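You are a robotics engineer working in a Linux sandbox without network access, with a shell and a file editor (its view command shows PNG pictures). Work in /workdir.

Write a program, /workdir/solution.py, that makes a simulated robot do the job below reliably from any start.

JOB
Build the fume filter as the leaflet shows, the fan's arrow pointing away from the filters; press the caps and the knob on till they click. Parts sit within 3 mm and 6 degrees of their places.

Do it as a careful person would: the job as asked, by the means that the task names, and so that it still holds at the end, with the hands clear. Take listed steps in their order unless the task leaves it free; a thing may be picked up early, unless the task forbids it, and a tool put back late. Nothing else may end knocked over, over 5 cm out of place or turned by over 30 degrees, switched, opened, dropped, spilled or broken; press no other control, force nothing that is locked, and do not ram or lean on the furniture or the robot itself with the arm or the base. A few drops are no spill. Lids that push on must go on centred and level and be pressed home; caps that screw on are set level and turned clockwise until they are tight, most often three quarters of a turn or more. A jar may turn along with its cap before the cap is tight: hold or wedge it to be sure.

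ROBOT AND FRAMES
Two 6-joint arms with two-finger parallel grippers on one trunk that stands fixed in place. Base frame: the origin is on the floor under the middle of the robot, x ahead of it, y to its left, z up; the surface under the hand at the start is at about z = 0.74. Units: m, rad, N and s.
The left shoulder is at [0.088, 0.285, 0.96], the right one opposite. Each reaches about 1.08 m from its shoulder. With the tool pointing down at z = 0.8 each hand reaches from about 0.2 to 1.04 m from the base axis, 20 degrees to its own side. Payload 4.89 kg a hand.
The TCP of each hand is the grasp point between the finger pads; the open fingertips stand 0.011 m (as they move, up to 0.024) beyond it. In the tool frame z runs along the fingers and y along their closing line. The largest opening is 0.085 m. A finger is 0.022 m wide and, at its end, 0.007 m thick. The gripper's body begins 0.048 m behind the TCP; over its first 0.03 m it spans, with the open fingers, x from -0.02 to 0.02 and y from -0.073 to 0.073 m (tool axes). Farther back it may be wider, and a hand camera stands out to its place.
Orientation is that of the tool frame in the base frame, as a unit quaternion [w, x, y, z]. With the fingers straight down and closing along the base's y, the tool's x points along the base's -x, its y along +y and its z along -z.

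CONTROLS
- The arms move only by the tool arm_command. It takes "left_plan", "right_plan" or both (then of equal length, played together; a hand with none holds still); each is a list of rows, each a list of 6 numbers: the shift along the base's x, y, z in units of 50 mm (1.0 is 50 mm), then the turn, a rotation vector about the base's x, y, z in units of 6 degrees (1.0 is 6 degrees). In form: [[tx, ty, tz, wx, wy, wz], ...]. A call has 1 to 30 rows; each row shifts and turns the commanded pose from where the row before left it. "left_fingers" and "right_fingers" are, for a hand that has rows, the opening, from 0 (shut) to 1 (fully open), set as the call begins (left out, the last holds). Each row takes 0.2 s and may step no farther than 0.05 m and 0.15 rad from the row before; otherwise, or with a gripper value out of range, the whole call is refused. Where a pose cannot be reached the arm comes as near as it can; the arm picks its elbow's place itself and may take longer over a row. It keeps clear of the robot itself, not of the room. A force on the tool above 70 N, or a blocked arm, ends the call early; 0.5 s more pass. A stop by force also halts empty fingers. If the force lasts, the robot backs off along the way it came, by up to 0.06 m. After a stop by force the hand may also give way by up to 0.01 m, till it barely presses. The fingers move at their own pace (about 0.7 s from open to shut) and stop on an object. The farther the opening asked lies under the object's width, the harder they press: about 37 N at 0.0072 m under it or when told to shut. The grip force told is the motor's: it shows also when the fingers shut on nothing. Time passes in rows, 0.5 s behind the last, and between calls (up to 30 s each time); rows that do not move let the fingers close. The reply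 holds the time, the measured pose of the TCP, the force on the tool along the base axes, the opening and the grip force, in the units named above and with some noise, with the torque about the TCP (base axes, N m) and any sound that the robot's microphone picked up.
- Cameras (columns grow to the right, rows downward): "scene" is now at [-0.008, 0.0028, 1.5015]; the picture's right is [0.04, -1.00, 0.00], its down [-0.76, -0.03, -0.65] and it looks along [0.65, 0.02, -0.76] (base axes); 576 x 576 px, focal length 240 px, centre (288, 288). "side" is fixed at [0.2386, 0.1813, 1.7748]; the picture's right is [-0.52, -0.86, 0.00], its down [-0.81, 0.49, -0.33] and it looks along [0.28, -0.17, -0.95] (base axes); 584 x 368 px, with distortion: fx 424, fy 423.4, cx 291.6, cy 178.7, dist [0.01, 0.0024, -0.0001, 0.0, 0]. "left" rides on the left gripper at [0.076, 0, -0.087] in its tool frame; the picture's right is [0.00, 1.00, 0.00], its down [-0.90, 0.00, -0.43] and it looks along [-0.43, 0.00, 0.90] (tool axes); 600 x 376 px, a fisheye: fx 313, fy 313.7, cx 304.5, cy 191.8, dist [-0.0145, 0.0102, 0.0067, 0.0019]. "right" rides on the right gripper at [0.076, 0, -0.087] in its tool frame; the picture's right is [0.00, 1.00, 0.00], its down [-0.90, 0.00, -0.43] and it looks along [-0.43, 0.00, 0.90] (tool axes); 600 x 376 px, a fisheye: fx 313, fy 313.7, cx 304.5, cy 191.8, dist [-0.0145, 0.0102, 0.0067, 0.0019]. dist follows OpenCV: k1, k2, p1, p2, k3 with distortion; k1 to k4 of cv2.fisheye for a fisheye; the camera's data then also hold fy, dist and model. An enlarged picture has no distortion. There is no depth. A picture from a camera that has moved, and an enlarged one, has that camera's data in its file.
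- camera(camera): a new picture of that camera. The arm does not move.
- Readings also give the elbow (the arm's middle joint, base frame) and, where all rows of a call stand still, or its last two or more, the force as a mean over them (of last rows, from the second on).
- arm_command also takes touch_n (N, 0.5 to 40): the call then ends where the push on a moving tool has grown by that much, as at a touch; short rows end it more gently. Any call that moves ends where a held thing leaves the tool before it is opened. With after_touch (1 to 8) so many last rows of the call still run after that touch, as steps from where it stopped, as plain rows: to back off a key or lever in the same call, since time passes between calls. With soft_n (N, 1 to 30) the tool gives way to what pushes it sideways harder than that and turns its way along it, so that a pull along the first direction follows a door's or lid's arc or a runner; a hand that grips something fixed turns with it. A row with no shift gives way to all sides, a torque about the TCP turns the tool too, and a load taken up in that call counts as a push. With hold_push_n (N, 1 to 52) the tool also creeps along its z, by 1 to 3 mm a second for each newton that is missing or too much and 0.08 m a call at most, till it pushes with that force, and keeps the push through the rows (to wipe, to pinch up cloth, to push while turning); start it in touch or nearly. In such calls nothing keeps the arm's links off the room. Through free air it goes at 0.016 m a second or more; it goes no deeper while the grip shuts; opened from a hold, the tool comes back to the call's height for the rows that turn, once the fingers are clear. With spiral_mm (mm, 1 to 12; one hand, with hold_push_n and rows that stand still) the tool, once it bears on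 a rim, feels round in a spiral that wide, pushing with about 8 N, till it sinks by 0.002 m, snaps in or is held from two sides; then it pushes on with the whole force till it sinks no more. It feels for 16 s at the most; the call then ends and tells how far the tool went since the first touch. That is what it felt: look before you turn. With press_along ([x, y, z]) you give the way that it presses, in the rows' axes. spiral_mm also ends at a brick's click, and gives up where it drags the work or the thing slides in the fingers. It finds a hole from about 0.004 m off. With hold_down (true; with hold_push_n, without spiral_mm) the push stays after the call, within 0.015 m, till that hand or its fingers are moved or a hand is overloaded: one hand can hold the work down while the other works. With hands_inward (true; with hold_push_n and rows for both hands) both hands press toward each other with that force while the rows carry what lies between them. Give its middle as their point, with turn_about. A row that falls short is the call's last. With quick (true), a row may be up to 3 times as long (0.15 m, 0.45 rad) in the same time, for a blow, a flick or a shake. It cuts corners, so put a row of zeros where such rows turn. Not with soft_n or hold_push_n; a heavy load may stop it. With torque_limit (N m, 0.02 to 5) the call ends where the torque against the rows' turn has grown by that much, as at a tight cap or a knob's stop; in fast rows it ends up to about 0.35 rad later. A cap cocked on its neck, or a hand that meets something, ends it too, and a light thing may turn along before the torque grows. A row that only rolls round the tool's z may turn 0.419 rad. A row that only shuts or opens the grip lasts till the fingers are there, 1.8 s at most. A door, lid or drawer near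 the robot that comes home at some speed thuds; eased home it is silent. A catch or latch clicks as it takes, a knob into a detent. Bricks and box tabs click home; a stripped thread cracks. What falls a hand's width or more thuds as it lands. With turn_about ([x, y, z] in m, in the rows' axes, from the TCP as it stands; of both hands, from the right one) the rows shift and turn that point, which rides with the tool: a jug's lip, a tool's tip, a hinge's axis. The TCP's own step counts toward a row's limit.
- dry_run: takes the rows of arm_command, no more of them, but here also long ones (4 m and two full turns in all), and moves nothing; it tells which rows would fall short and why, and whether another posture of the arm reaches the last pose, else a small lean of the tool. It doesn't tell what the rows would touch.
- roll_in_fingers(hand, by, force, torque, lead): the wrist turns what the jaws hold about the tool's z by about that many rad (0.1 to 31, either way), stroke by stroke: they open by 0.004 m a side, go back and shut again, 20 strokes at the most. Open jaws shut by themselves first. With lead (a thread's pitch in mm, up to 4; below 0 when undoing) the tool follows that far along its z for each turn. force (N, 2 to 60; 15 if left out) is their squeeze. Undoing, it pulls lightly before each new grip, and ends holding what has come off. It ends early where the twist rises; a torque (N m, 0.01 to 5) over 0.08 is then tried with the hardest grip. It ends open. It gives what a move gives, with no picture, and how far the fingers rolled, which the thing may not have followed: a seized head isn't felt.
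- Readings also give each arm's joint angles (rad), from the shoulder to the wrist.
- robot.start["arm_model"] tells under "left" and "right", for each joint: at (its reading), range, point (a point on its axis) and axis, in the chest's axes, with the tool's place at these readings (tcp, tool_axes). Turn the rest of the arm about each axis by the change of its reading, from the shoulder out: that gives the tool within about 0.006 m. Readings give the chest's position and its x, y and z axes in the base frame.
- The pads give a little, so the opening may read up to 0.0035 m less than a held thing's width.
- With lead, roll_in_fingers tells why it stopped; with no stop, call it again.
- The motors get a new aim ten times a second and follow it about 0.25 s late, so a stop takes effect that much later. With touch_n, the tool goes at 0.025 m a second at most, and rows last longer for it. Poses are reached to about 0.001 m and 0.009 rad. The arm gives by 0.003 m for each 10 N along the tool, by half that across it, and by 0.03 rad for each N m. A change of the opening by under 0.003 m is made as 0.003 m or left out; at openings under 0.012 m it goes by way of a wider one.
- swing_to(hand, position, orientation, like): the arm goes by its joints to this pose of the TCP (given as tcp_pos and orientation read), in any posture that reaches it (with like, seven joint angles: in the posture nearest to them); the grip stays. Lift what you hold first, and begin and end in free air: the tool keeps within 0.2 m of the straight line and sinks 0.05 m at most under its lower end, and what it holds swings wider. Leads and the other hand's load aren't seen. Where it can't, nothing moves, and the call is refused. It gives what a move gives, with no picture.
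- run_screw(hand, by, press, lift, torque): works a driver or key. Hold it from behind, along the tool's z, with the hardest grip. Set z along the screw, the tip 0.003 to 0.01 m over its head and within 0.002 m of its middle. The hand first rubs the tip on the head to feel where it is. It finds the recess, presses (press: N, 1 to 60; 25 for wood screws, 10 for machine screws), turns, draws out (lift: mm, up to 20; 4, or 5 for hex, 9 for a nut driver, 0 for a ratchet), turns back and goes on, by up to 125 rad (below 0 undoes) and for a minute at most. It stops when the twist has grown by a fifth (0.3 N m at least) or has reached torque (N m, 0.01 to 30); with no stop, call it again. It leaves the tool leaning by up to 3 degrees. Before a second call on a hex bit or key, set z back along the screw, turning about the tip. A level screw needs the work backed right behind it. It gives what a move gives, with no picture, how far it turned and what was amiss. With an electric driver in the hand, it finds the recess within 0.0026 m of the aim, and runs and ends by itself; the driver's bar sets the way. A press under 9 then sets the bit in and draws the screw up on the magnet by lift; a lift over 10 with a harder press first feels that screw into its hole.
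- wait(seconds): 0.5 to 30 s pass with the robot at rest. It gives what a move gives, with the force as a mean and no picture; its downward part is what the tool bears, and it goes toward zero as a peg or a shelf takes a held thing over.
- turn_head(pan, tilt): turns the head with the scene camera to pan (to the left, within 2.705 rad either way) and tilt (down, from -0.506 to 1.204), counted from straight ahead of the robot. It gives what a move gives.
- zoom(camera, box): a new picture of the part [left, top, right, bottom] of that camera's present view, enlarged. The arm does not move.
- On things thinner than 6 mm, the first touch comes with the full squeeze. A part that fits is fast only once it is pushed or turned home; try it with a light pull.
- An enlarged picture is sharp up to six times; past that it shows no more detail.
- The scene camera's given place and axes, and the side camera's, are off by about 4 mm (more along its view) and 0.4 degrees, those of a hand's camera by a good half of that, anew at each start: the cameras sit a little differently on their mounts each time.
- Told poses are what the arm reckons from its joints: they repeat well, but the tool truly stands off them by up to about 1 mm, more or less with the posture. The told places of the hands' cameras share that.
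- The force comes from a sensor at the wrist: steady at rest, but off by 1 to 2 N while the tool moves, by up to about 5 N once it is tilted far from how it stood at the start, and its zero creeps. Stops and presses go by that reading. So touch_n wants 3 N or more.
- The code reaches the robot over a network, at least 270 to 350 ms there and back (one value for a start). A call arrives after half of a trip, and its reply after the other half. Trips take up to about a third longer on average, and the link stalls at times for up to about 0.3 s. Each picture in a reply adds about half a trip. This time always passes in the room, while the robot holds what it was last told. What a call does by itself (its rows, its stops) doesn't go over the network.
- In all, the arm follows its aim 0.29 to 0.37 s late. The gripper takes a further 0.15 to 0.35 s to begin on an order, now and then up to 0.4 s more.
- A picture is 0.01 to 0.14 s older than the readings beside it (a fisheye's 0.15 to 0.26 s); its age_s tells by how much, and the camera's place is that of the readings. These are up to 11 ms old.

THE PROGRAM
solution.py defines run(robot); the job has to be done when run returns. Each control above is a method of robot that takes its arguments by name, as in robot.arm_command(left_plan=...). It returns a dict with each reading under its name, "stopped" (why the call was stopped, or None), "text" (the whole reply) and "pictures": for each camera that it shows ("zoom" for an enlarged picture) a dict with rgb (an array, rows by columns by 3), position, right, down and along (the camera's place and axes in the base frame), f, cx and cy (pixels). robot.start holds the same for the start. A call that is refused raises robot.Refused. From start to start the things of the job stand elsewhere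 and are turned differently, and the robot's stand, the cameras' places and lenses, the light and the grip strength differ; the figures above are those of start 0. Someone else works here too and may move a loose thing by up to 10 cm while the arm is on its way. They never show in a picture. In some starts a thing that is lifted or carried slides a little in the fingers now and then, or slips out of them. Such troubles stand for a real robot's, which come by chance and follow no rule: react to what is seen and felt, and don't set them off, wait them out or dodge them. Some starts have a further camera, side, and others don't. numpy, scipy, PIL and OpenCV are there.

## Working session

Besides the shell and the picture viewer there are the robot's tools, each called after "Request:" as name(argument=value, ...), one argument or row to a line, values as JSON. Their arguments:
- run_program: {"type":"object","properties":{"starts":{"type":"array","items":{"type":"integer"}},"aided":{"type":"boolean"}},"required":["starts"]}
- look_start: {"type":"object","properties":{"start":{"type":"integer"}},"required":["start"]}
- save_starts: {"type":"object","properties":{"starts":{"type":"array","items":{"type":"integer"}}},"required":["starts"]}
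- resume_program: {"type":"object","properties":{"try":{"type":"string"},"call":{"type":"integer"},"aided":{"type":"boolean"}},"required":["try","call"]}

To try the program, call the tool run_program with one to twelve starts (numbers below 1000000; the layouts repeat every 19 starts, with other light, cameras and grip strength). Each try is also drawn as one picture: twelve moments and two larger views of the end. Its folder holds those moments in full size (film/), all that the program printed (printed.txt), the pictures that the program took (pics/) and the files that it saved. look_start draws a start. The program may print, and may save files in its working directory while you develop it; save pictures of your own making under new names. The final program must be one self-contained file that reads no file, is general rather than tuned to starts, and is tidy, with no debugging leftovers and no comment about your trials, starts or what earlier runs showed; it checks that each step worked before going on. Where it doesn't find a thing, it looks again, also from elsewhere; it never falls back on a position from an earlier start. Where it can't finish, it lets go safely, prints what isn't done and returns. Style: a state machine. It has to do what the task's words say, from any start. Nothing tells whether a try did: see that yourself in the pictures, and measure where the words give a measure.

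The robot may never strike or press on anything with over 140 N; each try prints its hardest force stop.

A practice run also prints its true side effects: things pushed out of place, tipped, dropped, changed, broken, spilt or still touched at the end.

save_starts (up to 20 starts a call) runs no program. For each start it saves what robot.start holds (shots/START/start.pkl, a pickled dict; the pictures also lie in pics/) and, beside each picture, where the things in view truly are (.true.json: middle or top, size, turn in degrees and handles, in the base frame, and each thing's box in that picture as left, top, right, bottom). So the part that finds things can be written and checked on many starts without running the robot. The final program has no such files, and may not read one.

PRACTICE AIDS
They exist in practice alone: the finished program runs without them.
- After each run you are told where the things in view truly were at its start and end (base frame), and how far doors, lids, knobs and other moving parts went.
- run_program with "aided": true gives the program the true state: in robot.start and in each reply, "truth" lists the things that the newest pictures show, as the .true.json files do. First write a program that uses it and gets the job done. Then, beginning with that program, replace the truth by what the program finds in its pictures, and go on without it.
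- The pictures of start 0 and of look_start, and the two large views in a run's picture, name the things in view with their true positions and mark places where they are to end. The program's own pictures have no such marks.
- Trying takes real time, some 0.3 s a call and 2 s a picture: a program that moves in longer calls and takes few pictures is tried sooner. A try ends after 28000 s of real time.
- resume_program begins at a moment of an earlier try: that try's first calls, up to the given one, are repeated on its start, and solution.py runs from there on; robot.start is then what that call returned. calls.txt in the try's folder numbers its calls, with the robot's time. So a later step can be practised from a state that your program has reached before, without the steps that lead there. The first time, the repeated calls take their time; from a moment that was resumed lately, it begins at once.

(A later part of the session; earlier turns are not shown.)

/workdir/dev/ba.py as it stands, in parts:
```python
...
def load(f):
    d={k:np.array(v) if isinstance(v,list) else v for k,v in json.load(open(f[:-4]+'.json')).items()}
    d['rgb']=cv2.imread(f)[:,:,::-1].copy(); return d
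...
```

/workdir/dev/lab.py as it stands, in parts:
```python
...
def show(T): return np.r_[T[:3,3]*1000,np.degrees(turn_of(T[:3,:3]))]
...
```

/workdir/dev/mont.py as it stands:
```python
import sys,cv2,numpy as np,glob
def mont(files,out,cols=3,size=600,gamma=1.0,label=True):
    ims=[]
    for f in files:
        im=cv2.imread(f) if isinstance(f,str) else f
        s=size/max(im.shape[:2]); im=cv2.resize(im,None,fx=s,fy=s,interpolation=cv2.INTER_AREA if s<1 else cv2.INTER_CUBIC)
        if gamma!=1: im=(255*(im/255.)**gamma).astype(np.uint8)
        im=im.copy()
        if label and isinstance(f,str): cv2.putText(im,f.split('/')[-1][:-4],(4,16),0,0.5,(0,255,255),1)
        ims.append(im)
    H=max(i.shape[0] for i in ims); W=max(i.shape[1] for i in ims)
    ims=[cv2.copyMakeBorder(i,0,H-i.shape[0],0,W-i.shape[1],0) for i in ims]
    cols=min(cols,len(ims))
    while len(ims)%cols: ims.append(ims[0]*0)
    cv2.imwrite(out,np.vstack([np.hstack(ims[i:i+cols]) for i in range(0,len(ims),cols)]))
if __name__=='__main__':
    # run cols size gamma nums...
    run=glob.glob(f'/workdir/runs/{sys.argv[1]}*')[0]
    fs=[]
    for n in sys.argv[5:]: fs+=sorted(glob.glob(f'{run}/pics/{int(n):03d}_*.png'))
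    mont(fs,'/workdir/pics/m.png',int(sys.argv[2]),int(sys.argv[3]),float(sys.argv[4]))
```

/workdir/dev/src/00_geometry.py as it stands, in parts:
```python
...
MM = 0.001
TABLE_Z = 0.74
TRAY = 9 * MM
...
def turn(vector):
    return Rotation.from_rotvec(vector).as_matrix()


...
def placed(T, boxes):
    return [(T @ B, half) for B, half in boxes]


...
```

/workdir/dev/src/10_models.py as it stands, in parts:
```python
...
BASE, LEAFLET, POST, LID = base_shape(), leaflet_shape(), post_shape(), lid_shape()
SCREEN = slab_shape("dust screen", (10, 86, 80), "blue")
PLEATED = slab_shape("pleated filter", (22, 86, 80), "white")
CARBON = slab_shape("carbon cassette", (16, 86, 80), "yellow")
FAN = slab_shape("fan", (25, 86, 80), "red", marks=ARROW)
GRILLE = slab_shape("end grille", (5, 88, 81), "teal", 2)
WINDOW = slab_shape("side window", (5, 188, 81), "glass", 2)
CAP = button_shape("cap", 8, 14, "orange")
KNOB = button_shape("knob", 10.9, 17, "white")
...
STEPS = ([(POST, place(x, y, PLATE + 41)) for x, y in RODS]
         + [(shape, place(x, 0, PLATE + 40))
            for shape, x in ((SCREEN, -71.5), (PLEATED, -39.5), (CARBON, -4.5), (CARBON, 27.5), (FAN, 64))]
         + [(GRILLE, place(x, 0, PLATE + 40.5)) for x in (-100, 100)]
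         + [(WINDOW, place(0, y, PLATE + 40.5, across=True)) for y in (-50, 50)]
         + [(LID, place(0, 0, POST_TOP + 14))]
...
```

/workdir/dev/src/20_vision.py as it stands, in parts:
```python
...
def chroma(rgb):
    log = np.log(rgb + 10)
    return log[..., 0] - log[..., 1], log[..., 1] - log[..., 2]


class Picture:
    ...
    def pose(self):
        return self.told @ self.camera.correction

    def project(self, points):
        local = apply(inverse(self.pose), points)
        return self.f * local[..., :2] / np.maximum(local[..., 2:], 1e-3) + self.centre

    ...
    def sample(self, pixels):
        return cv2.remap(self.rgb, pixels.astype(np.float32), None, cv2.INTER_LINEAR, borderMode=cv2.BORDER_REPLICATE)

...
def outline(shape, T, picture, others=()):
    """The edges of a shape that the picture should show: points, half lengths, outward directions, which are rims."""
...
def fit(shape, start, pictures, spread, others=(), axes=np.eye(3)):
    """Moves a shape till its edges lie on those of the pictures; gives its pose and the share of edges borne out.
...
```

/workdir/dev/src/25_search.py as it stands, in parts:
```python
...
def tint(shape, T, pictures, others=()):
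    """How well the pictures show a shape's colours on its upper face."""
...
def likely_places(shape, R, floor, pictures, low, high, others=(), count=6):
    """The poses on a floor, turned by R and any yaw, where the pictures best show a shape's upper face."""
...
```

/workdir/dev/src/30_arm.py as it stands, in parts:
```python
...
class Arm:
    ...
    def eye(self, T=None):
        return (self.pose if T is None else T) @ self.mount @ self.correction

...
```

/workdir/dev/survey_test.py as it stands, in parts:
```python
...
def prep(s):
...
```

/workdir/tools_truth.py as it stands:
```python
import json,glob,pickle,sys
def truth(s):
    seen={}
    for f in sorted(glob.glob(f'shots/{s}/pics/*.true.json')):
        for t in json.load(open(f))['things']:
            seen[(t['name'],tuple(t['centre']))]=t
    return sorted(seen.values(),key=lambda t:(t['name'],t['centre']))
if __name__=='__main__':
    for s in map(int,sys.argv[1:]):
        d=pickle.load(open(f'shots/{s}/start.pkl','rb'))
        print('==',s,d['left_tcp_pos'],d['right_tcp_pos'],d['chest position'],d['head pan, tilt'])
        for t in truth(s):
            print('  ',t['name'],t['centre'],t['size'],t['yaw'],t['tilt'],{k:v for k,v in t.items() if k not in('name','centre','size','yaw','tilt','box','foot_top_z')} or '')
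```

```bash
cd /workdir && cat dev/src/30_arm.py dev/collect3.py dev/lab.py dev/survey_test.py
```

```text
# ---------------------------------------------------------------- arms

FULL_OPENING = 0.0853
WRIST_TO_TCP, WRIST_LINK, WRIST_OFFSET, UPPER_ARM, FOREARM = 0.242, 0.1, 0.134, 0.425, 0.392
STILL = [0.0] * 6


def fingertip(opening):
    """How far the fingertips stand beyond the TCP."""
    return 0.0244 - 0.057 + np.sqrt(0.057 ** 2 - (opening / 2 - 0.0053) ** 2)


def gripper_boxes(opening):
    """The gripper, its camera and the wrist in the tool frame."""
    y, tip = opening / 2 / MM, fingertip(opening) / MM
    boxes = [box(-20, 20, -73, 73, -90, -50), box(-36, 36, -36, 36, -290, -76),
             box(30, 100, -15, 15, -120, -76), box(-59, -30, -18, 18, -120, -74)]
    for s in (-1, 1):
        boxes += [box(-11, 11, s * y, s * (y + 7), tip - 38, tip),
                  box(-9, 9, s * (y + 7), s * (y + 13.5), tip - 40, tip - 6),
                  box(-19, 19, s * min(y, max(y - 14, 10)), s * (y + 32), -52, tip - 39)]
    return boxes


class Slipped(Exception):
    """The held part has left the fingers."""


class Arm:
    def __init__(self, robot, name):
        self.robot, self.name = robot, name
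        self.side = 1 if name == "left" else -1
        self.shoulder = np.array(robot.start["chest position"]) + robot.start["arm_model"][name]["point"][0]
        self.holding = False
        self.read(robot.start)
        self.lens = robot.start["pictures"][name]
        self.mount = inverse(self.pose) @ camera_pose(self.lens)
        self.correction = np.eye(4)
        self.calibrated = False

    def read(self, reply):
        w, x, y, z = reply[self.name + "_orientation"]
        self.pose = pose(reply[self.name + "_tcp_pos"], Rotation.from_quat([x, y, z, w]).as_matrix())
        self.opening = reply[self.name + "_opening"]
        self.force = np.array(reply[self.name + "_ft_force"])
        self.reply = reply
        if self.holding and self.opening < 0.002:
            self.holding = False
            raise Slipped
        return reply

    def posture(self, T):
        """For a tool pose: the reach that is left, the arm's heading and the angle of its last joint."""
        wrist = T[:3, 3] - WRIST_TO_TCP * T[:3, 2] - self.shoulder
        radius = max(np.hypot(wrist[0], wrist[1]), 2 * WRIST_OFFSET)
        pan = heading(wrist) + self.side * np.arcsin(WRIST_OFFSET / radius)
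        across = np.array([-np.sin(pan), np.cos(pan), 0])
        link = unit(np.cross(T[:3, 2], across))
        span = np.linalg.norm(wrist - WRIST_LINK * link + self.side * WRIST_OFFSET * across)
        roll = np.arctan2(np.cross(-link, T[:3, 0]) @ -T[:3, 2], -link @ T[:3, 0])
        return min(UPPER_ARM + FOREARM - span, span - 0.25), pan, roll

    def reaches(self, T, spare=0.006):
        left, _, roll = self.posture(T)
        return left > spare and abs(roll) < 2.9

    def way(self, start, goal):
        """Poses from start to goal, a row apart, turning the way round that the last joint allows."""
        tilts = [swing(-Z, T[:3, 2]) for T in (start, goal)]
        yaws = [heading(-turn(-t) @ T[:3, 0]) for t, T in zip(tilts, (start, goal))]
        allowed = sum(self.posture(goal)[1:]) - sum(self.posture(start)[1:])
        spin = allowed + wrap(yaws[1] - yaws[0] - allowed)
        angle = np.hypot(spin, np.linalg.norm(tilts[1] - tilts[0])) * 1.1
        count = int(max(np.linalg.norm(goal[:3, 3] - start[:3, 3]) / 0.045, angle / 0.14)) + 1
        return [pose(start[:3, 3] + s * (goal[:3, 3] - start[:3, 3]),
                     turn(tilts[0] + s * (tilts[1] - tilts[0])) @ turn((yaws[0] + s * spin) * Z) @ DOWN)
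                for s in np.arange(1, count + 1) / count]

    def play(self, steps, opening=None, **options):
        """Runs rows given as shift (m) and turn (rad); tells whether a stop ended them."""
        steps = np.array(steps, float)
        shifts = np.diff(np.round(np.cumsum(steps[:, :3], 0), 4), axis=0, prepend=0)
        rows = np.c_[shifts / 0.05, np.degrees(steps[:, 3:]) / 6].tolist()
        if opening is not None:
            options[self.name + "_fingers"] = float(np.clip(opening / FULL_OPENING, 0, 1))
        for first in range(0, len(rows), 30):
            if self.read(self.robot.arm_command(**{self.name + "_plan": rows[first:first + 30]}, **options))["stopped"]:
                return True
        return False

    def move(self, *goals, opening=None, **options):
        path = [self.pose]
        for goal in goals:
            path += self.way(path[-1], goal)
        steps = [np.r_[b[:3, 3] - a[:3, 3], turn_of(b[:3, :3] @ a[:3, :3].T)] for a, b in zip(path, path[1:])]
        return self.play(steps + [STILL] * 2, opening, **options)

    def shift(self, d, step=0.04, **options):
        count = int(np.linalg.norm(d) / step) + 1
        return self.play([np.r_[np.asarray(d) / count, 0, 0, 0]] * count + [STILL], **options)

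    def fingers(self, opening):
        self.play([STILL] * 3, opening)

    def settle(self, goal, point, within=0.2 * MM, angle=0.003, hop=8 * MM):
        """Brings a point of the tool frame exactly over its place at the goal pose.

        The arm leaves out very small steps, so each correction is made as the end of a larger one.
        """
        for attempt in range(10):
            spin = turn_of(goal[:3, :3] @ self.pose[:3, :3].T)
            turning = np.abs(spin) > np.array([2 * angle, 2 * angle, angle]) * (1 + attempt / 8)
            spin = spin * turning
            miss = apply(goal, point) - self.pose[:3, 3] - turn(spin) @ self.pose[:3, :3] @ point
            moving = np.abs(miss) > np.array([within, within, 0.8 * MM]) * (1 + attempt / 8)
            if not (moving.any() or turning.any()):
                return
            gain = 1.0 if attempt == 0 else 0.7
            away = np.r_[moving * hop * np.array([-1, self.side, 1]), turning * np.array([0.04, 0.04, 0.07])]
            back = np.r_[gain * miss * moving - away[:3], turn_of(turn(gain * spin) @ turn(-away[3:]))]
            self.play([np.r_[0, 0, hop, 0, 0, 0], away, STILL, back, STILL, np.r_[0, 0, -hop, 0, 0, 0], STILL])

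    def facing(self, target, eye):
        """A tool pose near eye in which the camera looks at the target, with the tool as upright as can be."""
        for _ in range(40):
            options = []
            for yaw in np.radians(np.arange(-120, 121, 15)):
                R = turn(yaw * Z) @ DOWN
                lean = swing(R @ self.mount[:3, :3] @ unit(Z - 0.1 * Y), unit(target - eye))
                T = pose(eye - turn(lean) @ R @ self.mount[:3, 3], turn(lean) @ R)
                if self.reaches(T, 0.02):
                    options.append((np.linalg.norm(lean) + 0.12 * abs(yaw), T))
            if options:
                return min(options, key=lambda option: option[0])[1]
            eye = eye + 0.015 * unit((self.shoulder - eye) * [1, 1, 0])
        return self.pose

    def eye(self, T=None):
        return (self.pose if T is None else T) @ self.mount @ self.correction

    def pixels(self, points, T=None):
        """Where points lie in the hand camera's whole (fisheye) picture."""
        local = apply(inverse(self.eye(T)), points)
        radius = np.maximum(np.hypot(local[:, 0], local[:, 1]), 1e-9)
        theta = np.arctan2(radius, local[:, 2])
        return local[:, :2] * (self.lens["f"] * theta / radius)[:, None] + [self.lens["cx"], self.lens["cy"]]

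    def look(self, points):
        """An enlarged picture of the part of the view that holds these points."""
        height, width = self.lens["rgb"].shape[:2]
        frame = square_around(self.pixels(np.asarray(points)), width, height)
        reply = self.robot.zoom(camera=self.name, box=frame)
        return Picture(reply["pictures"]["zoom"], self, placed(self.pose, gripper_boxes(self.opening)))



import pickle
def run(robot):
    A={n:Arm(robot,n) for n in('left','right')}
    class Cam: correction=np.eye(4)
    out=[]
    def keep(tag,arm,pts):
        h,w=arm.lens['rgb'].shape[:2]
        r=robot.zoom(camera=arm.name,box=square_around(arm.pixels(pts),w,h))
        out.append(dict(tag=tag,hand=arm.name,data=r['pictures']['zoom'],tool=arm.pose,opening=arm.opening))
    park={n:pose([0.42,0.55*x.side,1.15],DOWN) for n,x in A.items()}
    for n,x in A.items(): x.move(park[n])
    robot.turn_head(pan=0,tilt=0.8)
    out.append(dict(tag='scene',hand=None,data=robot.zoom(camera='scene',box=[168,158,408,398])['pictures']['zoom']))
    pic=Picture(out[0]['data'],Cam,[])
    B=likely_places(BASE,np.eye(3),TABLE_Z,[pic],(.4,-.4),(1.1,.4))[0][1]
    B,_=fit(BASE,B,[pic],(5,5,.1,.1,.1,3)); c=B[:3,3]
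    bp=apply(B,corners([box(-120,120,-114,70,0,30)]))
    for n,x in A.items():
        p=np.array([c[0],c[1],0.98]); back=unit((x.shoulder-p)*[1,1,0])
        while not x.reaches(pose(p,DOWN),0.03): p=p+0.01*back
        h0=heading(-back); side=np.cross(Z,back)
        for yaw,d in ((-1.7,0),(0,0.1*side+0.04*back),(0,-0.1*side+0.04*back),(0,0),(1.7,0)):
            x.move(pose(p+d,turn((h0+yaw)*Z)@DOWN)); keep('roll',x,bp)
        mid=c+[-0.02,0.31*x.side,0.04]
        for d in ([-0.16,-0.17*x.side,0.4],[0.0,0,0.42],[-0.16,0.17*x.side,0.4]):
            x.move(x.facing(mid,mid+d)); keep('survey',x,mid+0.25*np.array([X,-X,Y,-Y]))
        x.move(park[n])
    pickle.dump(dict(pics=out,B=B),open('data.pkl','wb'))
"""dev helpers: load sources, data, draw overlays"""
import glob,pickle,json,sys,os
for f in sorted(glob.glob('/workdir/dev/src/[0-7]*.py')): exec(compile(open(f).read(),f,'exec'),globals())
sys.path.insert(0,'/workdir/dev')
from mont import mont
np.set_printoptions(precision=2,suppress=True,linewidth=160)
class Cam:
    def __init__(s): s.correction=np.eye(4)
def load8(path):
    d=pickle.load(open(path,'rb')); cams={n:Cam() for n in('left','right',None)}
    for p in d['pics']:
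        p['pic']=Picture(p['data'],cams[p['hand']],placed(p['tool'],gripper_boxes(p['opening'])) if p['hand'] else [])
    d['cams']=cams
    return d
def draw(pic,items,gamma=0.7,up=1):
    im=(255*(pic.rgb[...,::-1]/255)**gamma).astype(np.uint8).copy()
    if up!=1: im=cv2.resize(im,None,fx=up,fy=up,interpolation=cv2.INTER_CUBIC)
    for it in items:
        shape,T=it[:2]; others=it[2] if len(it)>2 else ()
        pts,al,out,sh,_=outline(shape,T,pic,others)
        if not len(pts): continue
        a=(pic.project(pts-al*0.6)+.5)*up-.5; b=(pic.project(pts+al*0.6)+.5)*up-.5
        for p,q in zip(a,b): cv2.line(im,tuple((p*16).astype(int).tolist()),tuple((q*16).astype(int).tolist()),(255,0,255),1,cv2.LINE_AA,4)
    return im
def show(T): return np.r_[T[:3,3]*1000,np.degrees(turn_of(T[:3,:3]))]
def dimfit(builder,D,free,groups,widths,spread,cam_sig=(1e-9,1e-9),others=(),verbose=True):
    """groups: list of dict(T,pics,cam); joint fit of dims, poses, camera corrections"""
    n=len(free)
    for g in groups: g.setdefault('T0',g['T'].copy())
    for width in np.array(widths)*MM:
        S=builder(D); dE=[]
        for k in free:
            for eps in(1e-3,-1e-3):
                E2=builder({**D,k:D[k]+eps}).edges
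                if E2.shape==S.edges.shape: dE.append((E2-S.edges)/eps); break
            else: dE.append(S.edges*0)
        dE=np.array(dE).reshape(n,*S.edges.shape)
        N=n+12*len(groups); H=np.zeros((N,N)); b=np.zeros(N); H[:n,:n]+=np.eye(n)/2.0**2; res=[]
        for gi,g in enumerate(groups):
            sl=np.r_[np.arange(n),n+12*gi+np.arange(12)]
            st=np.diag(1/np.square(list(g.get('spread',spread))+[cam_sig[0]]*3+[cam_sig[1]]*3))
            T=g['T']; c=g['cam'].correction
            gone=np.r_[T[:3,3]-g['T0'][:3,3],turn_of(T[:3,:3]@g['T0'][:3,:3].T),c[:3,3],turn_of(c[:3,:3])]*np.r_[np.ones(6),np.ones(6)*(cam_sig[0]>1e-8)]
            H[np.ix_(sl[n:],sl[n:])]+=st; b[sl[n:]]-=st@gone
            for pic in g['pics']:
                J,offs,ws,sc=probe(S,T,pic,g.get('others',others),np.diag([width]*3+[0]*3))
                if not len(J): continue
                _,_,out,_,keep=outline(S,T,pic,g.get('others',others))
                Jd=np.stack([((dE[i][keep,:3]@T[:3,:3].T+dE[i][keep,12:13]*out)*J[:,:3]).sum(1) for i in range(n)],1) if n else np.zeros((len(J),0))
                J=np.c_[Jd,J]
                ag=ws/(1+(offs/np.hypot(1.2,width*sc)[:,None])**2)**2; bi=ag.argmax(1); r_=np.arange(len(J))
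                off,w=offs[r_,bi],ag[r_,bi]/np.hypot(.8,.3*MM*sc)**2
                H[np.ix_(sl,sl)]+=J.T@(J*w[:,None]); b[sl]+=J.T@(w*off); res.append(np.c_[off,w])
        x=np.linalg.solve(H,b)
        for i,k in enumerate(free): D[k]+=x[i]
        for gi,g in enumerate(groups):
            s=x[n+12*gi:n+12*gi+12]; g['T']=nudged(g['T'],s[:6]); g['cam'].correction=g['cam'].correction@pose(s[6:9],turn(s[9:]))
    sd=np.sqrt(np.diag(np.linalg.inv(H)))[:n]; res=np.vstack(res)
    if verbose: print(' '.join(f'{k}={D[k]:.2f}({s:.2f})' for k,s in zip(free,sd)),'| median px',np.median(np.abs(res[:,0])).round(2))
from lab import *
import time
sys.path.insert(0,'/workdir'); os.chdir('/workdir')
from tools_truth import truth
NAMES={'slotted post':POST,'dust screen':SCREEN,'pleated filter':PLEATED,'carbon cassette':CARBON,'filter fan':FAN,'end grille':GRILLE,'side window':WINDOW,'filter lid':LID,'rod cap':CAP}
STARTS=[19,21,22,24,26,27,29,30,31,35,36,37]
def prep(s):
    d=load8(f'/workdir/runs/010_start{s}/data.pkl'); sc=[d['pics'][0]['pic']]; B=d['B']
    d['Lq'],L=likely_places(LEAFLET,np.eye(3),TABLE_Z,sc,B[:2,3]+[.08,-.18],B[:2,3]+[.3,.18])[0]
    for h in('left','right'): B,n=calibrate(d['cams'][h],[p['pic'] for p in d['pics'] if p['hand']==h and p['tag']=='roll'],B,(20,20,.01,.01,.01,5))
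    d['B'],d['L']=B,L; d['P']=[p['pic'] for p in d['pics'] if p['tag']=='survey']
    d['true']={}
    for t in truth(s%19):
        if t['name'] in NAMES: d['true'].setdefault(NAMES[t['name']],[]).append(t)
    return d
```

View /workdir/start0/pics/000_scene.png

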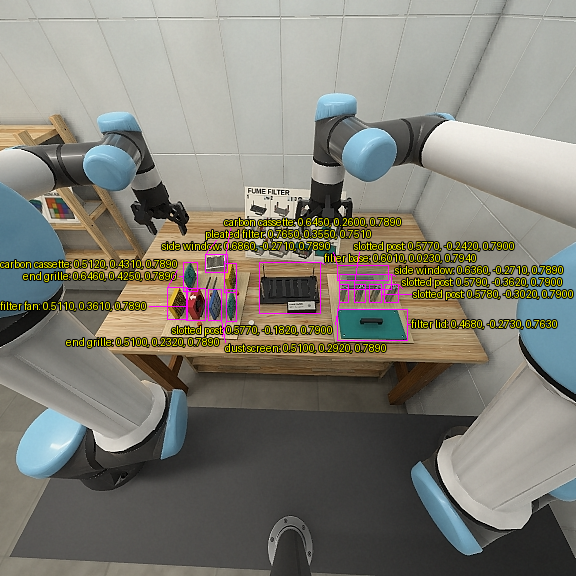

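```bash
cd /workdir && cat tools_truth.py && python3 tools_truth.py 0 && python3 tools_truth.py 18 && ls runs && cat dev/mont.py && cat runs/010_start37/calls.txt | head -40
```

```text
import json,glob,pickle,sys
def truth(s):
    seen={}
    for f in sorted(glob.glob(f'shots/{s}/pics/*.true.json')):
        for t in json.load(open(f))['things']:
            seen[(t['name'],tuple(t['centre']))]=t
    return sorted(seen.values(),key=lambda t:(t['name'],t['centre']))
if __name__=='__main__':
    for s in map(int,sys.argv[1:]):
        d=pickle.load(open(f'shots/{s}/start.pkl','rb'))
        print('==',s,d['left_tcp_pos'],d['right_tcp_pos'],d['chest position'],d['head pan, tilt'])
        for t in truth(s):
            print('  ',t['name'],t['centre'],t['size'],t['yaw'],t['tilt'],{k:v for k,v in t.items() if k not in('name','centre','size','yaw','tilt','box','foot_top_z')} or '')
== 0 [0.5969, 0.3927, 1.049] [0.5562, -0.0695, 1.0879] [-0.0, 0.0, 0.9602] [0.035, 0.867]
   carbon cassette [0.512, 0.431, 0.789] [0.016, 0.086, 0.08] -91.0 0 
   carbon cassette [0.645, 0.26, 0.789] [0.016, 0.086, 0.08] -91.0 0 
   dust screen [0.51, 0.292, 0.789] [0.01, 0.086, 0.08] -91.0 0 
   end grille [0.51, 0.232, 0.789] [0.005, 0.088, 0.081] -91.0 0 
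   end grille [0.646, 0.425, 0.789] [0.005, 0.088, 0.081] -91.0 0 
   filter base [0.601, 0.023, 0.794] [0.236, 0.18, 0.108] -87.0 0 
   filter fan [0.511, 0.361, 0.789] [0.025, 0.086, 0.08] 89.0 0 
   filter lid [0.468, -0.273, 0.763] [0.224, 0.124, 0.028] -89.0 0 
   pleated filter [0.765, 0.355, 0.751] [0.022, 0.086, 0.08] 23.0 90 
   rod cap [0.58, 0.328, 0.756] [0.016, 0.016, 0.014] 14.0 0 
   side window [0.636, -0.271, 0.789] [0.005, 0.188, 0.081] 1.0 0 
   side window [0.686, -0.271, 0.789] [0.005, 0.188, 0.081] 1.0 0 
   slotted post [0.577, -0.242, 0.79] [0.02, 0.02, 0.082] -91.0 0 
   slotted post [0.577, -0.182, 0.79] [0.02, 0.02, 0.082] -98.0 0 
   slotted post [0.578, -0.302, 0.79] [0.02, 0.02, 0.082] -84.0 0 
   slotted post [0.579, -0.362, 0.79] [0.02, 0.02, 0.082] -77.0 0 
== 18 [0.6049, 0.4954, 1.0526] [0.5502, -0.1071, 1.1192] [-0.0, 0.0, 0.9602] [0.075, 0.648]
   carbon cassette [0.71, 0.475, 0.789] [0.016, 0.086, 0.08] -90.0 0 
   carbon cassette [0.845, 0.305, 0.789] [0.016, 0.086, 0.08] -90.0 0 
   dust screen [0.71, 0.335, 0.789] [0.01, 0.086, 0.08] -90.0 0 
   end grille [0.71, 0.275, 0.789] [0.005, 0.088, 0.081] -90.0 0 
   end grille [0.845, 0.47, 0.789] [0.005, 0.088, 0.081] -90.0 0 
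   filter base [0.791, 0.098, 0.794] [0.236, 0.18, 0.108] -88.0 0 
   filter fan [0.71, 0.405, 0.789] [0.025, 0.086, 0.08] 90.0 0 
   filter lid [0.667, -0.265, 0.763] [0.224, 0.124, 0.028] -112.0 0 
   pleated filter [0.812, 0.418, 0.789] [0.022, 0.086, 0.08] -62.0 0 
   rod cap [0.612, 0.505, 0.756] [0.016, 0.016, 0.014] 12.0 0 
   side window [0.857, -0.226, 0.789] [0.005, 0.188, 0.081] -7.0 0 
   side window [0.906, -0.232, 0.789] [0.005, 0.188, 0.081] -7.0 0 
   slotted post [0.788, -0.309, 0.79] [0.02, 0.02, 0.082] -85.0 0 
   slotted post [0.795, -0.249, 0.79] [0.02, 0.02, 0.082] -92.0 0 
   slotted post [0.803, -0.19, 0.79] [0.02, 0.02, 0.082] -99.0 0 
   slotted post [0.81, -0.13, 0.79] [0.02, 0.02, 0.082] -106.0 0 
002_start0
003_start0
004_start0
005_start0
006_start0
007_start0
008_start0
008_start1
008_start6
009_start0
010_start19
010_start21
010_start22
010_start24
010_start26
010_start27
010_start29
010_start30
010_start31
010_start35
010_start36
010_start37
import sys,cv2,numpy as np,glob
def mont(files,out,cols=3,size=600,gamma=1.0,label=True):
    ims=[]
    for f in files:
        im=cv2.imread(f) if isinstance(f,str) else f
        s=size/max(im.shape[:2]); im=cv2.resize(im,None,fx=s,fy=s,interpolation=cv2.INTER_AREA if s<1 else cv2.INTER_CUBIC)
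        if gamma!=1: im=(255*(im/255.)**gamma).astype(np.uint8)
        im=im.copy()
        if label and isinstance(f,str): cv2.putText(im,f.split('/')[-1][:-4],(4,16),0,0.5,(0,255,255),1)
        ims.append(im)
    H=max(i.shape[0] for i in ims); W=max(i.shape[1] for i in ims)
    ims=[cv2.copyMakeBorder(i,0,H-i.shape[0],0,W-i.shape[1],0) for i in ims]
    cols=min(cols,len(ims))
    while len(ims)%cols: ims.append(ims[0]*0)
    cv2.imwrite(out,np.vstack([np.hstack(ims[i:i+cols]) for i in range(0,len(ims),cols)]))
if __name__=='__main__':
    # run cols size gamma nums...
    run=glob.glob(f'/workdir/runs/{sys.argv[1]}*')[0]
    fs=[]
    for n in sys.argv[5:]: fs+=sorted(glob.glob(f'{run}/pics/{int(n):03d}_*.png'))
    mont(fs,'/workdir/pics/m.png',int(sys.argv[2]),int(sys.argv[3]),float(sys.argv[4]))
1 2.0 s arm_command
2 6.4 s arm_command
3 7.8 s turn_head
4 8.1 s zoom
5 15.1 s arm_command
6 15.4 s zoom
7 19.7 s arm_command
8 20.0 s zoom
9 22.4 s arm_command
10 22.7 s zoom
11 24.8 s arm_command
12 25.1 s zoom
13 29.3 s arm_command
14 29.6 s zoom
15 32.5 s arm_command
16 32.8 s zoom
17 37.3 s arm_command
18 37.6 s zoom
19 40.0 s arm_command
20 40.3 s zoom
21 43.2 s arm_command
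22 47.5 s arm_command
23 47.8 s zoom
24 52.0 s arm_command
25 52.3 s zoom
26 54.8 s arm_command
27 55.1 s zoom
28 57.1 s arm_command
29 57.4 s zoom
30 61.7 s arm_command
31 62.0 s zoom
32 68.4 s arm_command
33 68.7 s zoom
34 71.2 s arm_command
35 71.5 s zoom
36 76.0 s arm_command
37 76.3 s zoom
38 78.5 s arm_command
```

```bash
cd /workdir && ls runs/010_start19/pics | head -40; python3 dev/mont.py 010_start19 3 600 0.8 $(ls runs/010_start19/pics | grep png | cut -c1-3 | sort -u | sed -n '8,10p;16,18p' | tr '\n' ' ')
```

```text
000_left.json
000_left.png
000_right.json
000_right.png
000_scene.json
000_scene.png
000_side.json
000_side.png
005_zoom.json
005_zoom.png
008_zoom.json
008_zoom.png
010_zoom.json
010_zoom.png
013_zoom.json
013_zoom.png
016_zoom.json
016_zoom.png
018_zoom.json
018_zoom.png
021_zoom.json
021_zoom.png
023_zoom.json
023_zoom.png
026_zoom.json
026_zoom.png
030_zoom.json
030_zoom.png
032_zoom.json
032_zoom.png
035_zoom.json
035_zoom.png
037_zoom.json
037_zoom.png
040_zoom.json
040_zoom.png
043_zoom.json
043_zoom.png
045_zoom.json
045_zoom.png
```

View /workdir/pics/m.png

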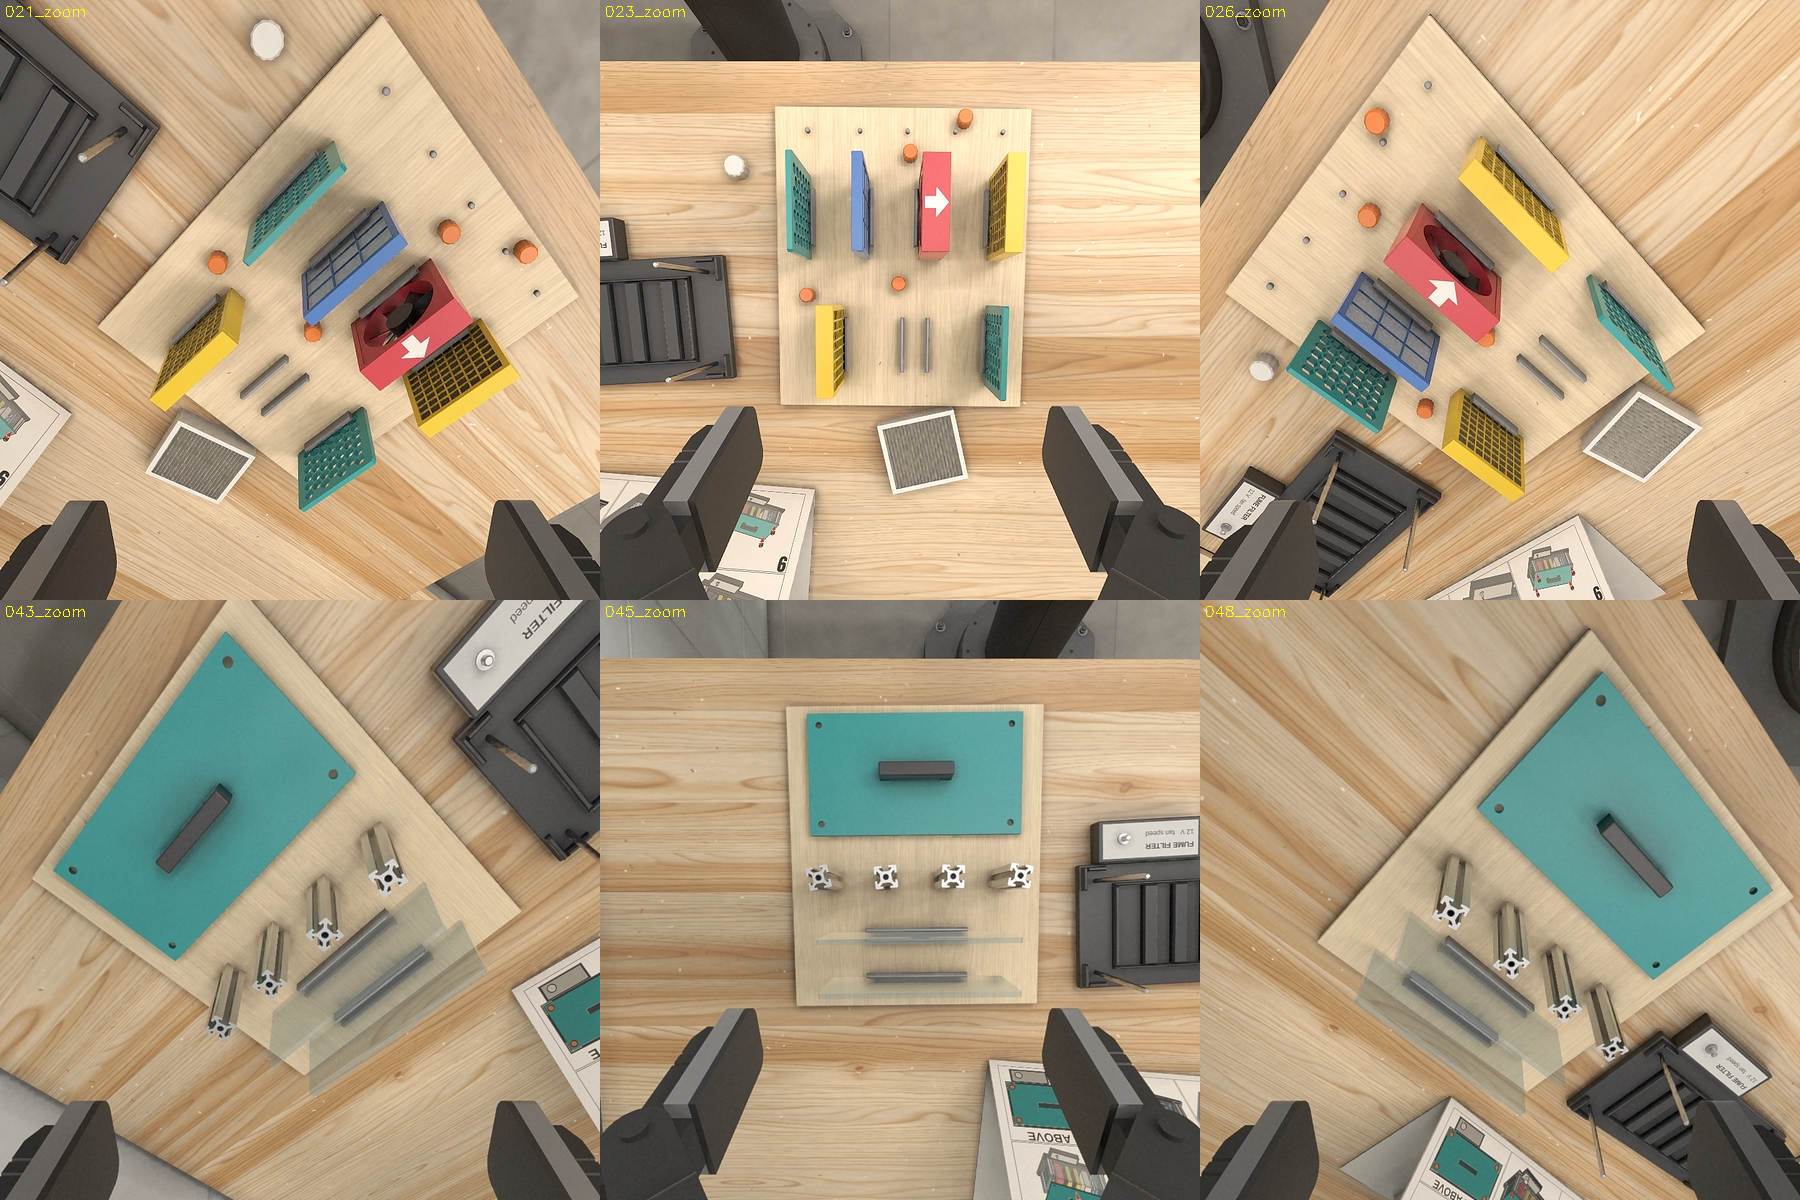

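```bash
cd /workdir
cat > dev/find_test.py <<'E'
from survey_test import *
import collections
out=[]
for s in map(int,sys.argv[1:]):
    d=prep(s); B=d['B']; P=d['P']; c=B[:2,3]
    others=placed(B,BASE.boxes)+placed(d['L'],LEAFLET.boxes)
    t0=time.time()
    for shape in (FAN,CARBON,SCREEN,GRILLE,LID,POST,PLEATED,WINDOW,CAP,KNOB):
        cands=[]
        for R in [np.eye(3)]+[turn(np.pi/2*Y)]*(shape is PLEATED):
            for floor in (TABLE_Z+TRAY,TABLE_Z):
                for score,T in likely_places(shape,R,floor,P,c+[-.27,-.6],c+[.3,.6],others,10 if shape is WINDOW else 6):
                    if score<0.2: continue
                    T2,sup=fit(shape,T,P,(3,3,4,5,5,4) if shape.folds else (2,2,3,1,1,.1),others)
                    cands.append((score,sup,tint(shape,T2,P,others),T2,floor))
        cands.sort(key=lambda k:-k[1]*k[2]**.5*k[0]**.5)
        kept=[]
        for k in cands:
            if all(np.linalg.norm(k[3][:3,3]-j[3][:3,3])>(0.015 if not shape.folds else 0.03) for j in kept): kept.append(k)
        n=sum(sh is shape for sh,_ in STEPS)
        for i,k in enumerate(kept[:n+1]):
            tr=d['true'].get(shape,[]); e=min([np.linalg.norm(np.array(t['centre'])-k[3][:3,3]) for t in tr] or [9])
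            out.append((s,shape.name,i<n,k[0],k[1],k[2],e*1000,k[3]))
        for k in kept[:n]:
            if shape is not WINDOW: others=others+placed(k[3],shape.boxes)
    print(s,round(time.time()-t0),flush=True)
pickle.dump(out,open(f'/tmp/find_{sys.argv[1]}.pkl','wb'))
E
(dev/py dev/find_test.py 19 21 22 24 26 27 > /tmp/f1.txt 2>&1 &) ; dev/py dev/find_test.py 29 30 31 35 36 37; sleep 20; cat /tmp/f1.txt
```

```text
29 63
30 60
31 57
35 44
36 48
37 24
19 38
21 45
22 47
24 36
26 53
27 43
```

```bash
cd /workdir && cat > dev/find_stats.py <<'E'
from lab import *
out=pickle.load(open('/tmp/find_19.pkl','rb'))+pickle.load(open('/tmp/find_29.pkl','rb'))
for name in dict.fromkeys(o[1] for o in out):
    a=[o for o in out if o[1]==name and o[2]]; b=[o for o in out if o[1]==name and not o[2]]
    m=lambda o:o[4]*(o[3]*o[5])**.5
    print(name,len(a),'merit',np.sort([m(o) for o in a])[:5],'false',np.sort([m(o) for o in b])[::-1][:4],'err',np.sort([o[6] for o in a])[::-1][:5].round(1) if name not in('cap','knob') else '')
    for o in a:
        if name not in('cap','knob') and o[6]>5 or m(o)<0.22: print('    ',o[0],np.array(o[3:7]),show(o[7]))
for o in out:
    if o[1] in('fan','pleated filter') and o[2]: print(o[0],o[1],show(o[7]),round(o[6],1))
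E
dev/py dev/find_stats.py; for s in 0 2 3 5 7 8 10 11 12 16 17 18; do python3 tools_truth.py $s | grep -E "fan|pleat" | cut -c1-90 | tr '\n' ' '; echo; done
```

```text
fan 12 merit [0.58 0.58 0.62 0.62 0.62] false [0.08 0.08] err [2.2 2.1 2.  1.9 1.9]
carbon cassette 24 merit [0.52 0.53 0.53 0.57 0.57] false [0.18 0.18 0.17 0.14] err [2.6 2.4 2.3 2.3 2.3]
dust screen 12 merit [0.67 0.67 0.67 0.69 0.71] false [0.24 0.22 0.22 0.22] err [2.4 2.3 2.3 2.2 2.1]
end grille 24 merit [0.57 0.57 0.59 0.59 0.6 ] false [0.21 0.18 0.18 0.17] err [2.7 2.5 2.4 2.2 2.1]
lid 12 merit [0.6  0.6  0.61 0.61 0.63] false [0.18 0.16 0.15 0.14] err [2.5 1.4 1.2 1.1 1. ]
post 48 merit [0.48 0.48 0.48 0.49 0.49] false [0.16 0.15 0.14 0.14] err [2.6 2.4 2.  1.7 1.7]
pleated filter 12 merit [0.41 0.49 0.51 0.57 0.58] false [0.32 0.29 0.27 0.26] err [2.9 2.8 2.7 2.6 2.6]
side window 24 merit [0.16 0.16 0.17 0.18 0.18] false [0.19 0.18 0.18 0.18] err [52.5 48.9 46.2 41.6 41.4]
     21 [ 0.29  0.44  0.61 41.6 ] [ 806.83 -276.58  788.88   -0.1     1.62  175.88]
     22 [0.31 0.57 0.39 0.71] [ 899.78 -250.88  789.66   -0.02   -0.35    3.75]
     24 [ 0.38  0.4   0.63 48.88] [ 809.11 -365.7   788.66   -0.85   -3.93    0.06]
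     26 [ 0.37  0.42  0.58 41.36] [ 865.1  -277.96  789.75    0.05   -0.81  175.72]
     27 [0.27 0.53 0.36 0.94] [ 795.09 -282.98  789.94   -1.29   -0.1   176.93]
     29 [ 0.34  0.42  0.56 46.23] [ 752.41 -230.82  787.52   -1.13   -3.63    0.67]
     30 [0.29 0.59 0.43 0.63] [ 753.41 -273.93  788.77    0.48   -0.5   178.87]
     31 [0.33 0.48 0.47 0.96] [ 734.91 -254.11  789.35    0.01   -0.12    0.13]
     35 [0.28 0.5  0.37 0.68] [ 804.65 -250.49  789.31   -0.11    0.36    6.67]
     36 [ 0.3   0.36  0.65 52.52] [ 798.8  -303.53  798.93    1.39   -1.42   -0.69]
     37 [0.33 0.57 0.4  0.96] [ 906.39 -231.14  789.18    0.65   -0.12  173.26]
cap 48 merit [0.19 0.33 0.35 0.35 0.39] false [] err 
     26 [0.37 0.48 0.4  2.5 ] [711.49 346.46 753.6    0.05  -0.27   0.  ]
knob 12 merit [0.41 0.43 0.44 0.48 0.48] false [0.23 0.22 0.22 0.21] err 
19 fan [512.09 361.8  788.55  -0.09   0.01  89.45] 1.4
19 pleated filter [765.84 354.77 750.57  -9.88  89.62  10.08] 1.0
21 fan [658.76 306.34 788.49   0.15  -0.16  89.92] 1.9
21 pleated filter [774.47 328.21 788.24   1.69  -1.03 111.23] 2.8
22 fan [711.12 354.66 788.31  -0.15  -0.03  89.95] 1.4
22 pleated filter [846.17 339.84 787.83   0.51  -0.15  89.97] 1.7
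24 fan [658.64 304.12 788.63   0.46  -0.37  90.13] 1.7
24 pleated filter [873.14 303.68 787.26   6.87   9.89  70.14] 1.7
26 fan [708.64 310.63 788.88  -0.31   0.07  86.99] 0.7
26 pleated filter [ 969.52  349.17  750.82  127.34    0.59 -127.17] 0.5
27 fan [522.2  364.55 788.79   0.01  -0.18 -37.29] 2.0
27 pleated filter [809.26 342.94 788.06  -2.32   0.7  138.94] 2.6
29 fan [611.01 355.81 788.67   0.12   0.    89.95] 1.3
29 pleated filter [836.89 368.07 785.48   5.33   7.52  70.92] 2.0
30 fan [560.4  356.66 788.43  -0.23   0.72  90.15] 1.8
30 pleated filter [760.3  358.27 787.73   0.1   -0.31  64.56] 2.9
31 fan [560.23 353.06 788.09   0.1   -0.05  90.03] 2.2
31 pleated filter [454.46 355.7  788.04   0.14   0.44 177.77] 2.5
35 fan [611.86 354.21 788.32   0.21  -0.14  90.1 ] 2.1
35 pleated filter [828.32 359.17 786.92   5.81  10.15  59.09] 2.7
36 fan [658.77 356.2  788.85   0.24   0.05  89.98] 1.7
36 pleated filter [ 921.26  448.65  750.53  126.99    1.75 -126.63] 1.9
37 fan [708.12 405.38 788.64  -0.69   1.2   90.18] 1.9
37 pleated filter [810.52 419.8  787.9    0.13  -0.25 118.6 ] 2.6
   filter fan [0.511, 0.361, 0.789] [0.025, 0.086, 0.08] 89.0 0     pleated filter [0.765, 0.355, 0.751] [0.022, 0.086, 0.08] 23.0 90  
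   filter fan [0.66, 0.305, 0.789] [0.025, 0.086, 0.08] 90.0 0     pleated filter [0.776, 0.326, 0.789] [0.022, 0.086, 0.08] 111.0 0  
   filter fan [0.71, 0.355, 0.789] [0.025, 0.086, 0.08] 90.0 0     pleated filter [0.845, 0.34, 0.789] [0.022, 0.086, 0.08] -90.0 0  
   filter fan [0.66, 0.305, 0.789] [0.025, 0.086, 0.08] 90.0 0     pleated filter [0.874, 0.305, 0.788] [0.022, 0.086, 0.08] 71.0 12  
   filter fan [0.709, 0.31, 0.789] [0.025, 0.086, 0.08] 87.0 0     pleated filter [0.97, 0.349, 0.751] [0.022, 0.086, 0.08] 85.0 90  
   filter fan [0.521, 0.363, 0.789] [0.025, 0.086, 0.08] -37.0 0     pleated filter [0.807, 0.342, 0.789] [0.022, 0.086, 0.08] -41.0 0  
   filter fan [0.61, 0.355, 0.789] [0.025, 0.086, 0.08] 90.0 0     pleated filter [0.835, 0.368, 0.786] [0.022, 0.086, 0.08] -109.0 9  
   filter fan [0.56, 0.355, 0.789] [0.025, 0.086, 0.08] 90.0 0     pleated filter [0.759, 0.356, 0.789] [0.022, 0.086, 0.08] -116.0 0  
   filter fan [0.56, 0.355, 0.789] [0.025, 0.086, 0.08] 90.0 0     pleated filter [0.454, 0.358, 0.789] [0.022, 0.086, 0.08] -2.0 0  
   filter fan [0.61, 0.355, 0.789] [0.025, 0.086, 0.08] 90.0 0     pleated filter [0.826, 0.36, 0.788] [0.022, 0.086, 0.08] 59.0 12  
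   filter fan [0.66, 0.355, 0.789] [0.025, 0.086, 0.08] 90.0 0     pleated filter [0.922, 0.447, 0.751] [0.022, 0.086, 0.08] -54.0 90  
   filter fan [0.71, 0.405, 0.789] [0.025, 0.086, 0.08] 90.0 0     pleated filter [0.812, 0.418, 0.789] [0.022, 0.086, 0.08] -62.0 0  
```

```bash
cd /workdir && cat > dev/win_test.py <<'E'
from survey_test import *
def glaze(shape,T,pictures,others):
    vals=[]
    for pic in pictures:
        pts,al,out,rim,_=outline(shape,T,pic,others)
        if not rim.any(): continue
        pts,al,out=pts[rim],al[rim],out[rim]
        g=[]
        for sgn in(-1,1):
            rgb=sum(pic.sample(pic.project(pts+sgn*d*MM*out+s*al)[None])[0] for d in(1.5,3) for s in(-1,0,1))/6
            u,v=chroma(rgb); g.append(0.7*v-u)
        vals.append(np.clip((g[0]-g[1])/0.04,-1,1))
    return np.concatenate(vals).mean() if vals else 0
for s in map(int,sys.argv[1:]):
    d=prep(s); B=d['B']; P=d['P'][3:]; c=B[:2,3]
    others=placed(B,BASE.boxes)+placed(d['L'],LEAFLET.boxes)
    for shape in (LID,POST):
        for t in d['true'][shape]: others+=placed(pose(t['centre'],turn(np.radians(t['yaw'])*Z)),shape.boxes)
    cands=[]
    for score,T in likely_places(WINDOW,np.eye(3),TABLE_Z+TRAY,P,c+[-.27,-.6],c+[.3,.1],others,14):
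        T2,sup=fit(WINDOW,T,P,(3,3,2,3,3,3),others)
        e=min(np.linalg.norm(np.array(t['centre'])-T2[:3,3]) for t in d['true'][WINDOW])
        cands.append((e*1000,score,sup,tint(WINDOW,T2,P,others),glaze(WINDOW,T2,P,others)))
    cands=np.array(cands); good=cands[:,0]<5
    bad=cands[~good]; 
    print(s,'true',cands[good].round(2).tolist(),'false',bad[np.argsort(-bad[:,4])[:2]].round(2).tolist(),flush=True)
E
(dev/py dev/win_test.py 19 21 22 24 26 27 > /tmp/f1.txt 2>&1 &) ; dev/py dev/win_test.py 29 30 31 35 36 37; sleep 5; cat /tmp/f1.txt
```

```text
29 true [[0.87, 0.47, 0.6, 0.73, 0.49], [0.6, 0.27, 0.54, 0.35, 0.58]] false [[45.5, 0.33, 0.4, 0.58, 0.32], [55.7, 0.34, 0.38, 0.52, 0.24]]
30 true [[0.94, 0.42, 0.6, 0.89, 0.46], [0.64, 0.29, 0.59, 0.43, 0.56]] false [[142.21, 0.28, 0.28, 0.04, 0.38], [55.09, 0.23, 0.42, 0.36, 0.27]]
31 true [[0.79, 0.49, 0.57, 0.74, 0.42], [0.93, 0.33, 0.48, 0.47, 0.57]] false [[72.79, 0.24, 0.3, 0.32, 0.2], [44.42, 0.33, 0.4, 0.57, 0.18]]
35 true [[0.43, 0.43, 0.53, 0.76, 0.49], [0.68, 0.28, 0.5, 0.36, 0.47]] false [[45.74, 0.31, 0.36, 0.61, 0.24], [47.92, 0.18, 0.34, 0.26, 0.18]]
36 true [[1.81, 0.44, 0.55, 0.86, 0.53], [0.76, 0.24, 0.55, 0.23, 0.51]] false [[49.6, 0.3, 0.36, 0.66, 0.31], [49.18, 0.3, 0.34, 0.62, 0.18]]
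37 true [[0.7, 0.45, 0.56, 0.76, 0.51], [0.96, 0.33, 0.57, 0.4, 0.49]] false [[199.3, 0.21, 0.35, 0.39, 0.55], [169.07, 0.34, 0.37, 0.49, 0.44]]
19 true [[0.57, 0.5, 0.57, 0.62, 0.49], [0.91, 0.41, 0.51, 0.7, 0.54]] false [[58.59, 0.35, 0.38, 0.43, 0.37], [129.65, 0.29, 0.24, 0.03, 0.33]]
21 true [[0.95, 0.49, 0.59, 0.77, 0.56], [0.9, 0.29, 0.56, 0.37, 0.49]] false [[47.16, 0.36, 0.38, 0.59, 0.37], [96.57, 0.24, 0.38, 0.41, 0.18]]
22 true [[1.04, 0.45, 0.58, 0.75, 0.52], [0.76, 0.29, 0.57, 0.39, 0.49]] false [[48.41, 0.32, 0.36, 0.57, 0.3], [46.09, 0.31, 0.4, 0.55, 0.21]]
24 true [[1.1, 0.52, 0.59, 0.82, 0.51], [2.07, 0.28, 0.56, 0.34, 0.54]] false [[49.6, 0.38, 0.39, 0.63, 0.32], [50.05, 0.36, 0.39, 0.57, 0.26]]
26 true [[1.91, 0.5, 0.57, 0.71, 0.59]] false [[41.56, 0.37, 0.45, 0.59, 0.36], [51.13, 0.34, 0.36, 0.54, 0.29]]
27 true [[0.52, 0.48, 0.57, 0.76, 0.49], [0.95, 0.27, 0.53, 0.36, 0.52]] false [[49.01, 0.32, 0.34, 0.55, 0.3], [53.21, 0.33, 0.35, 0.52, 0.16]]
```

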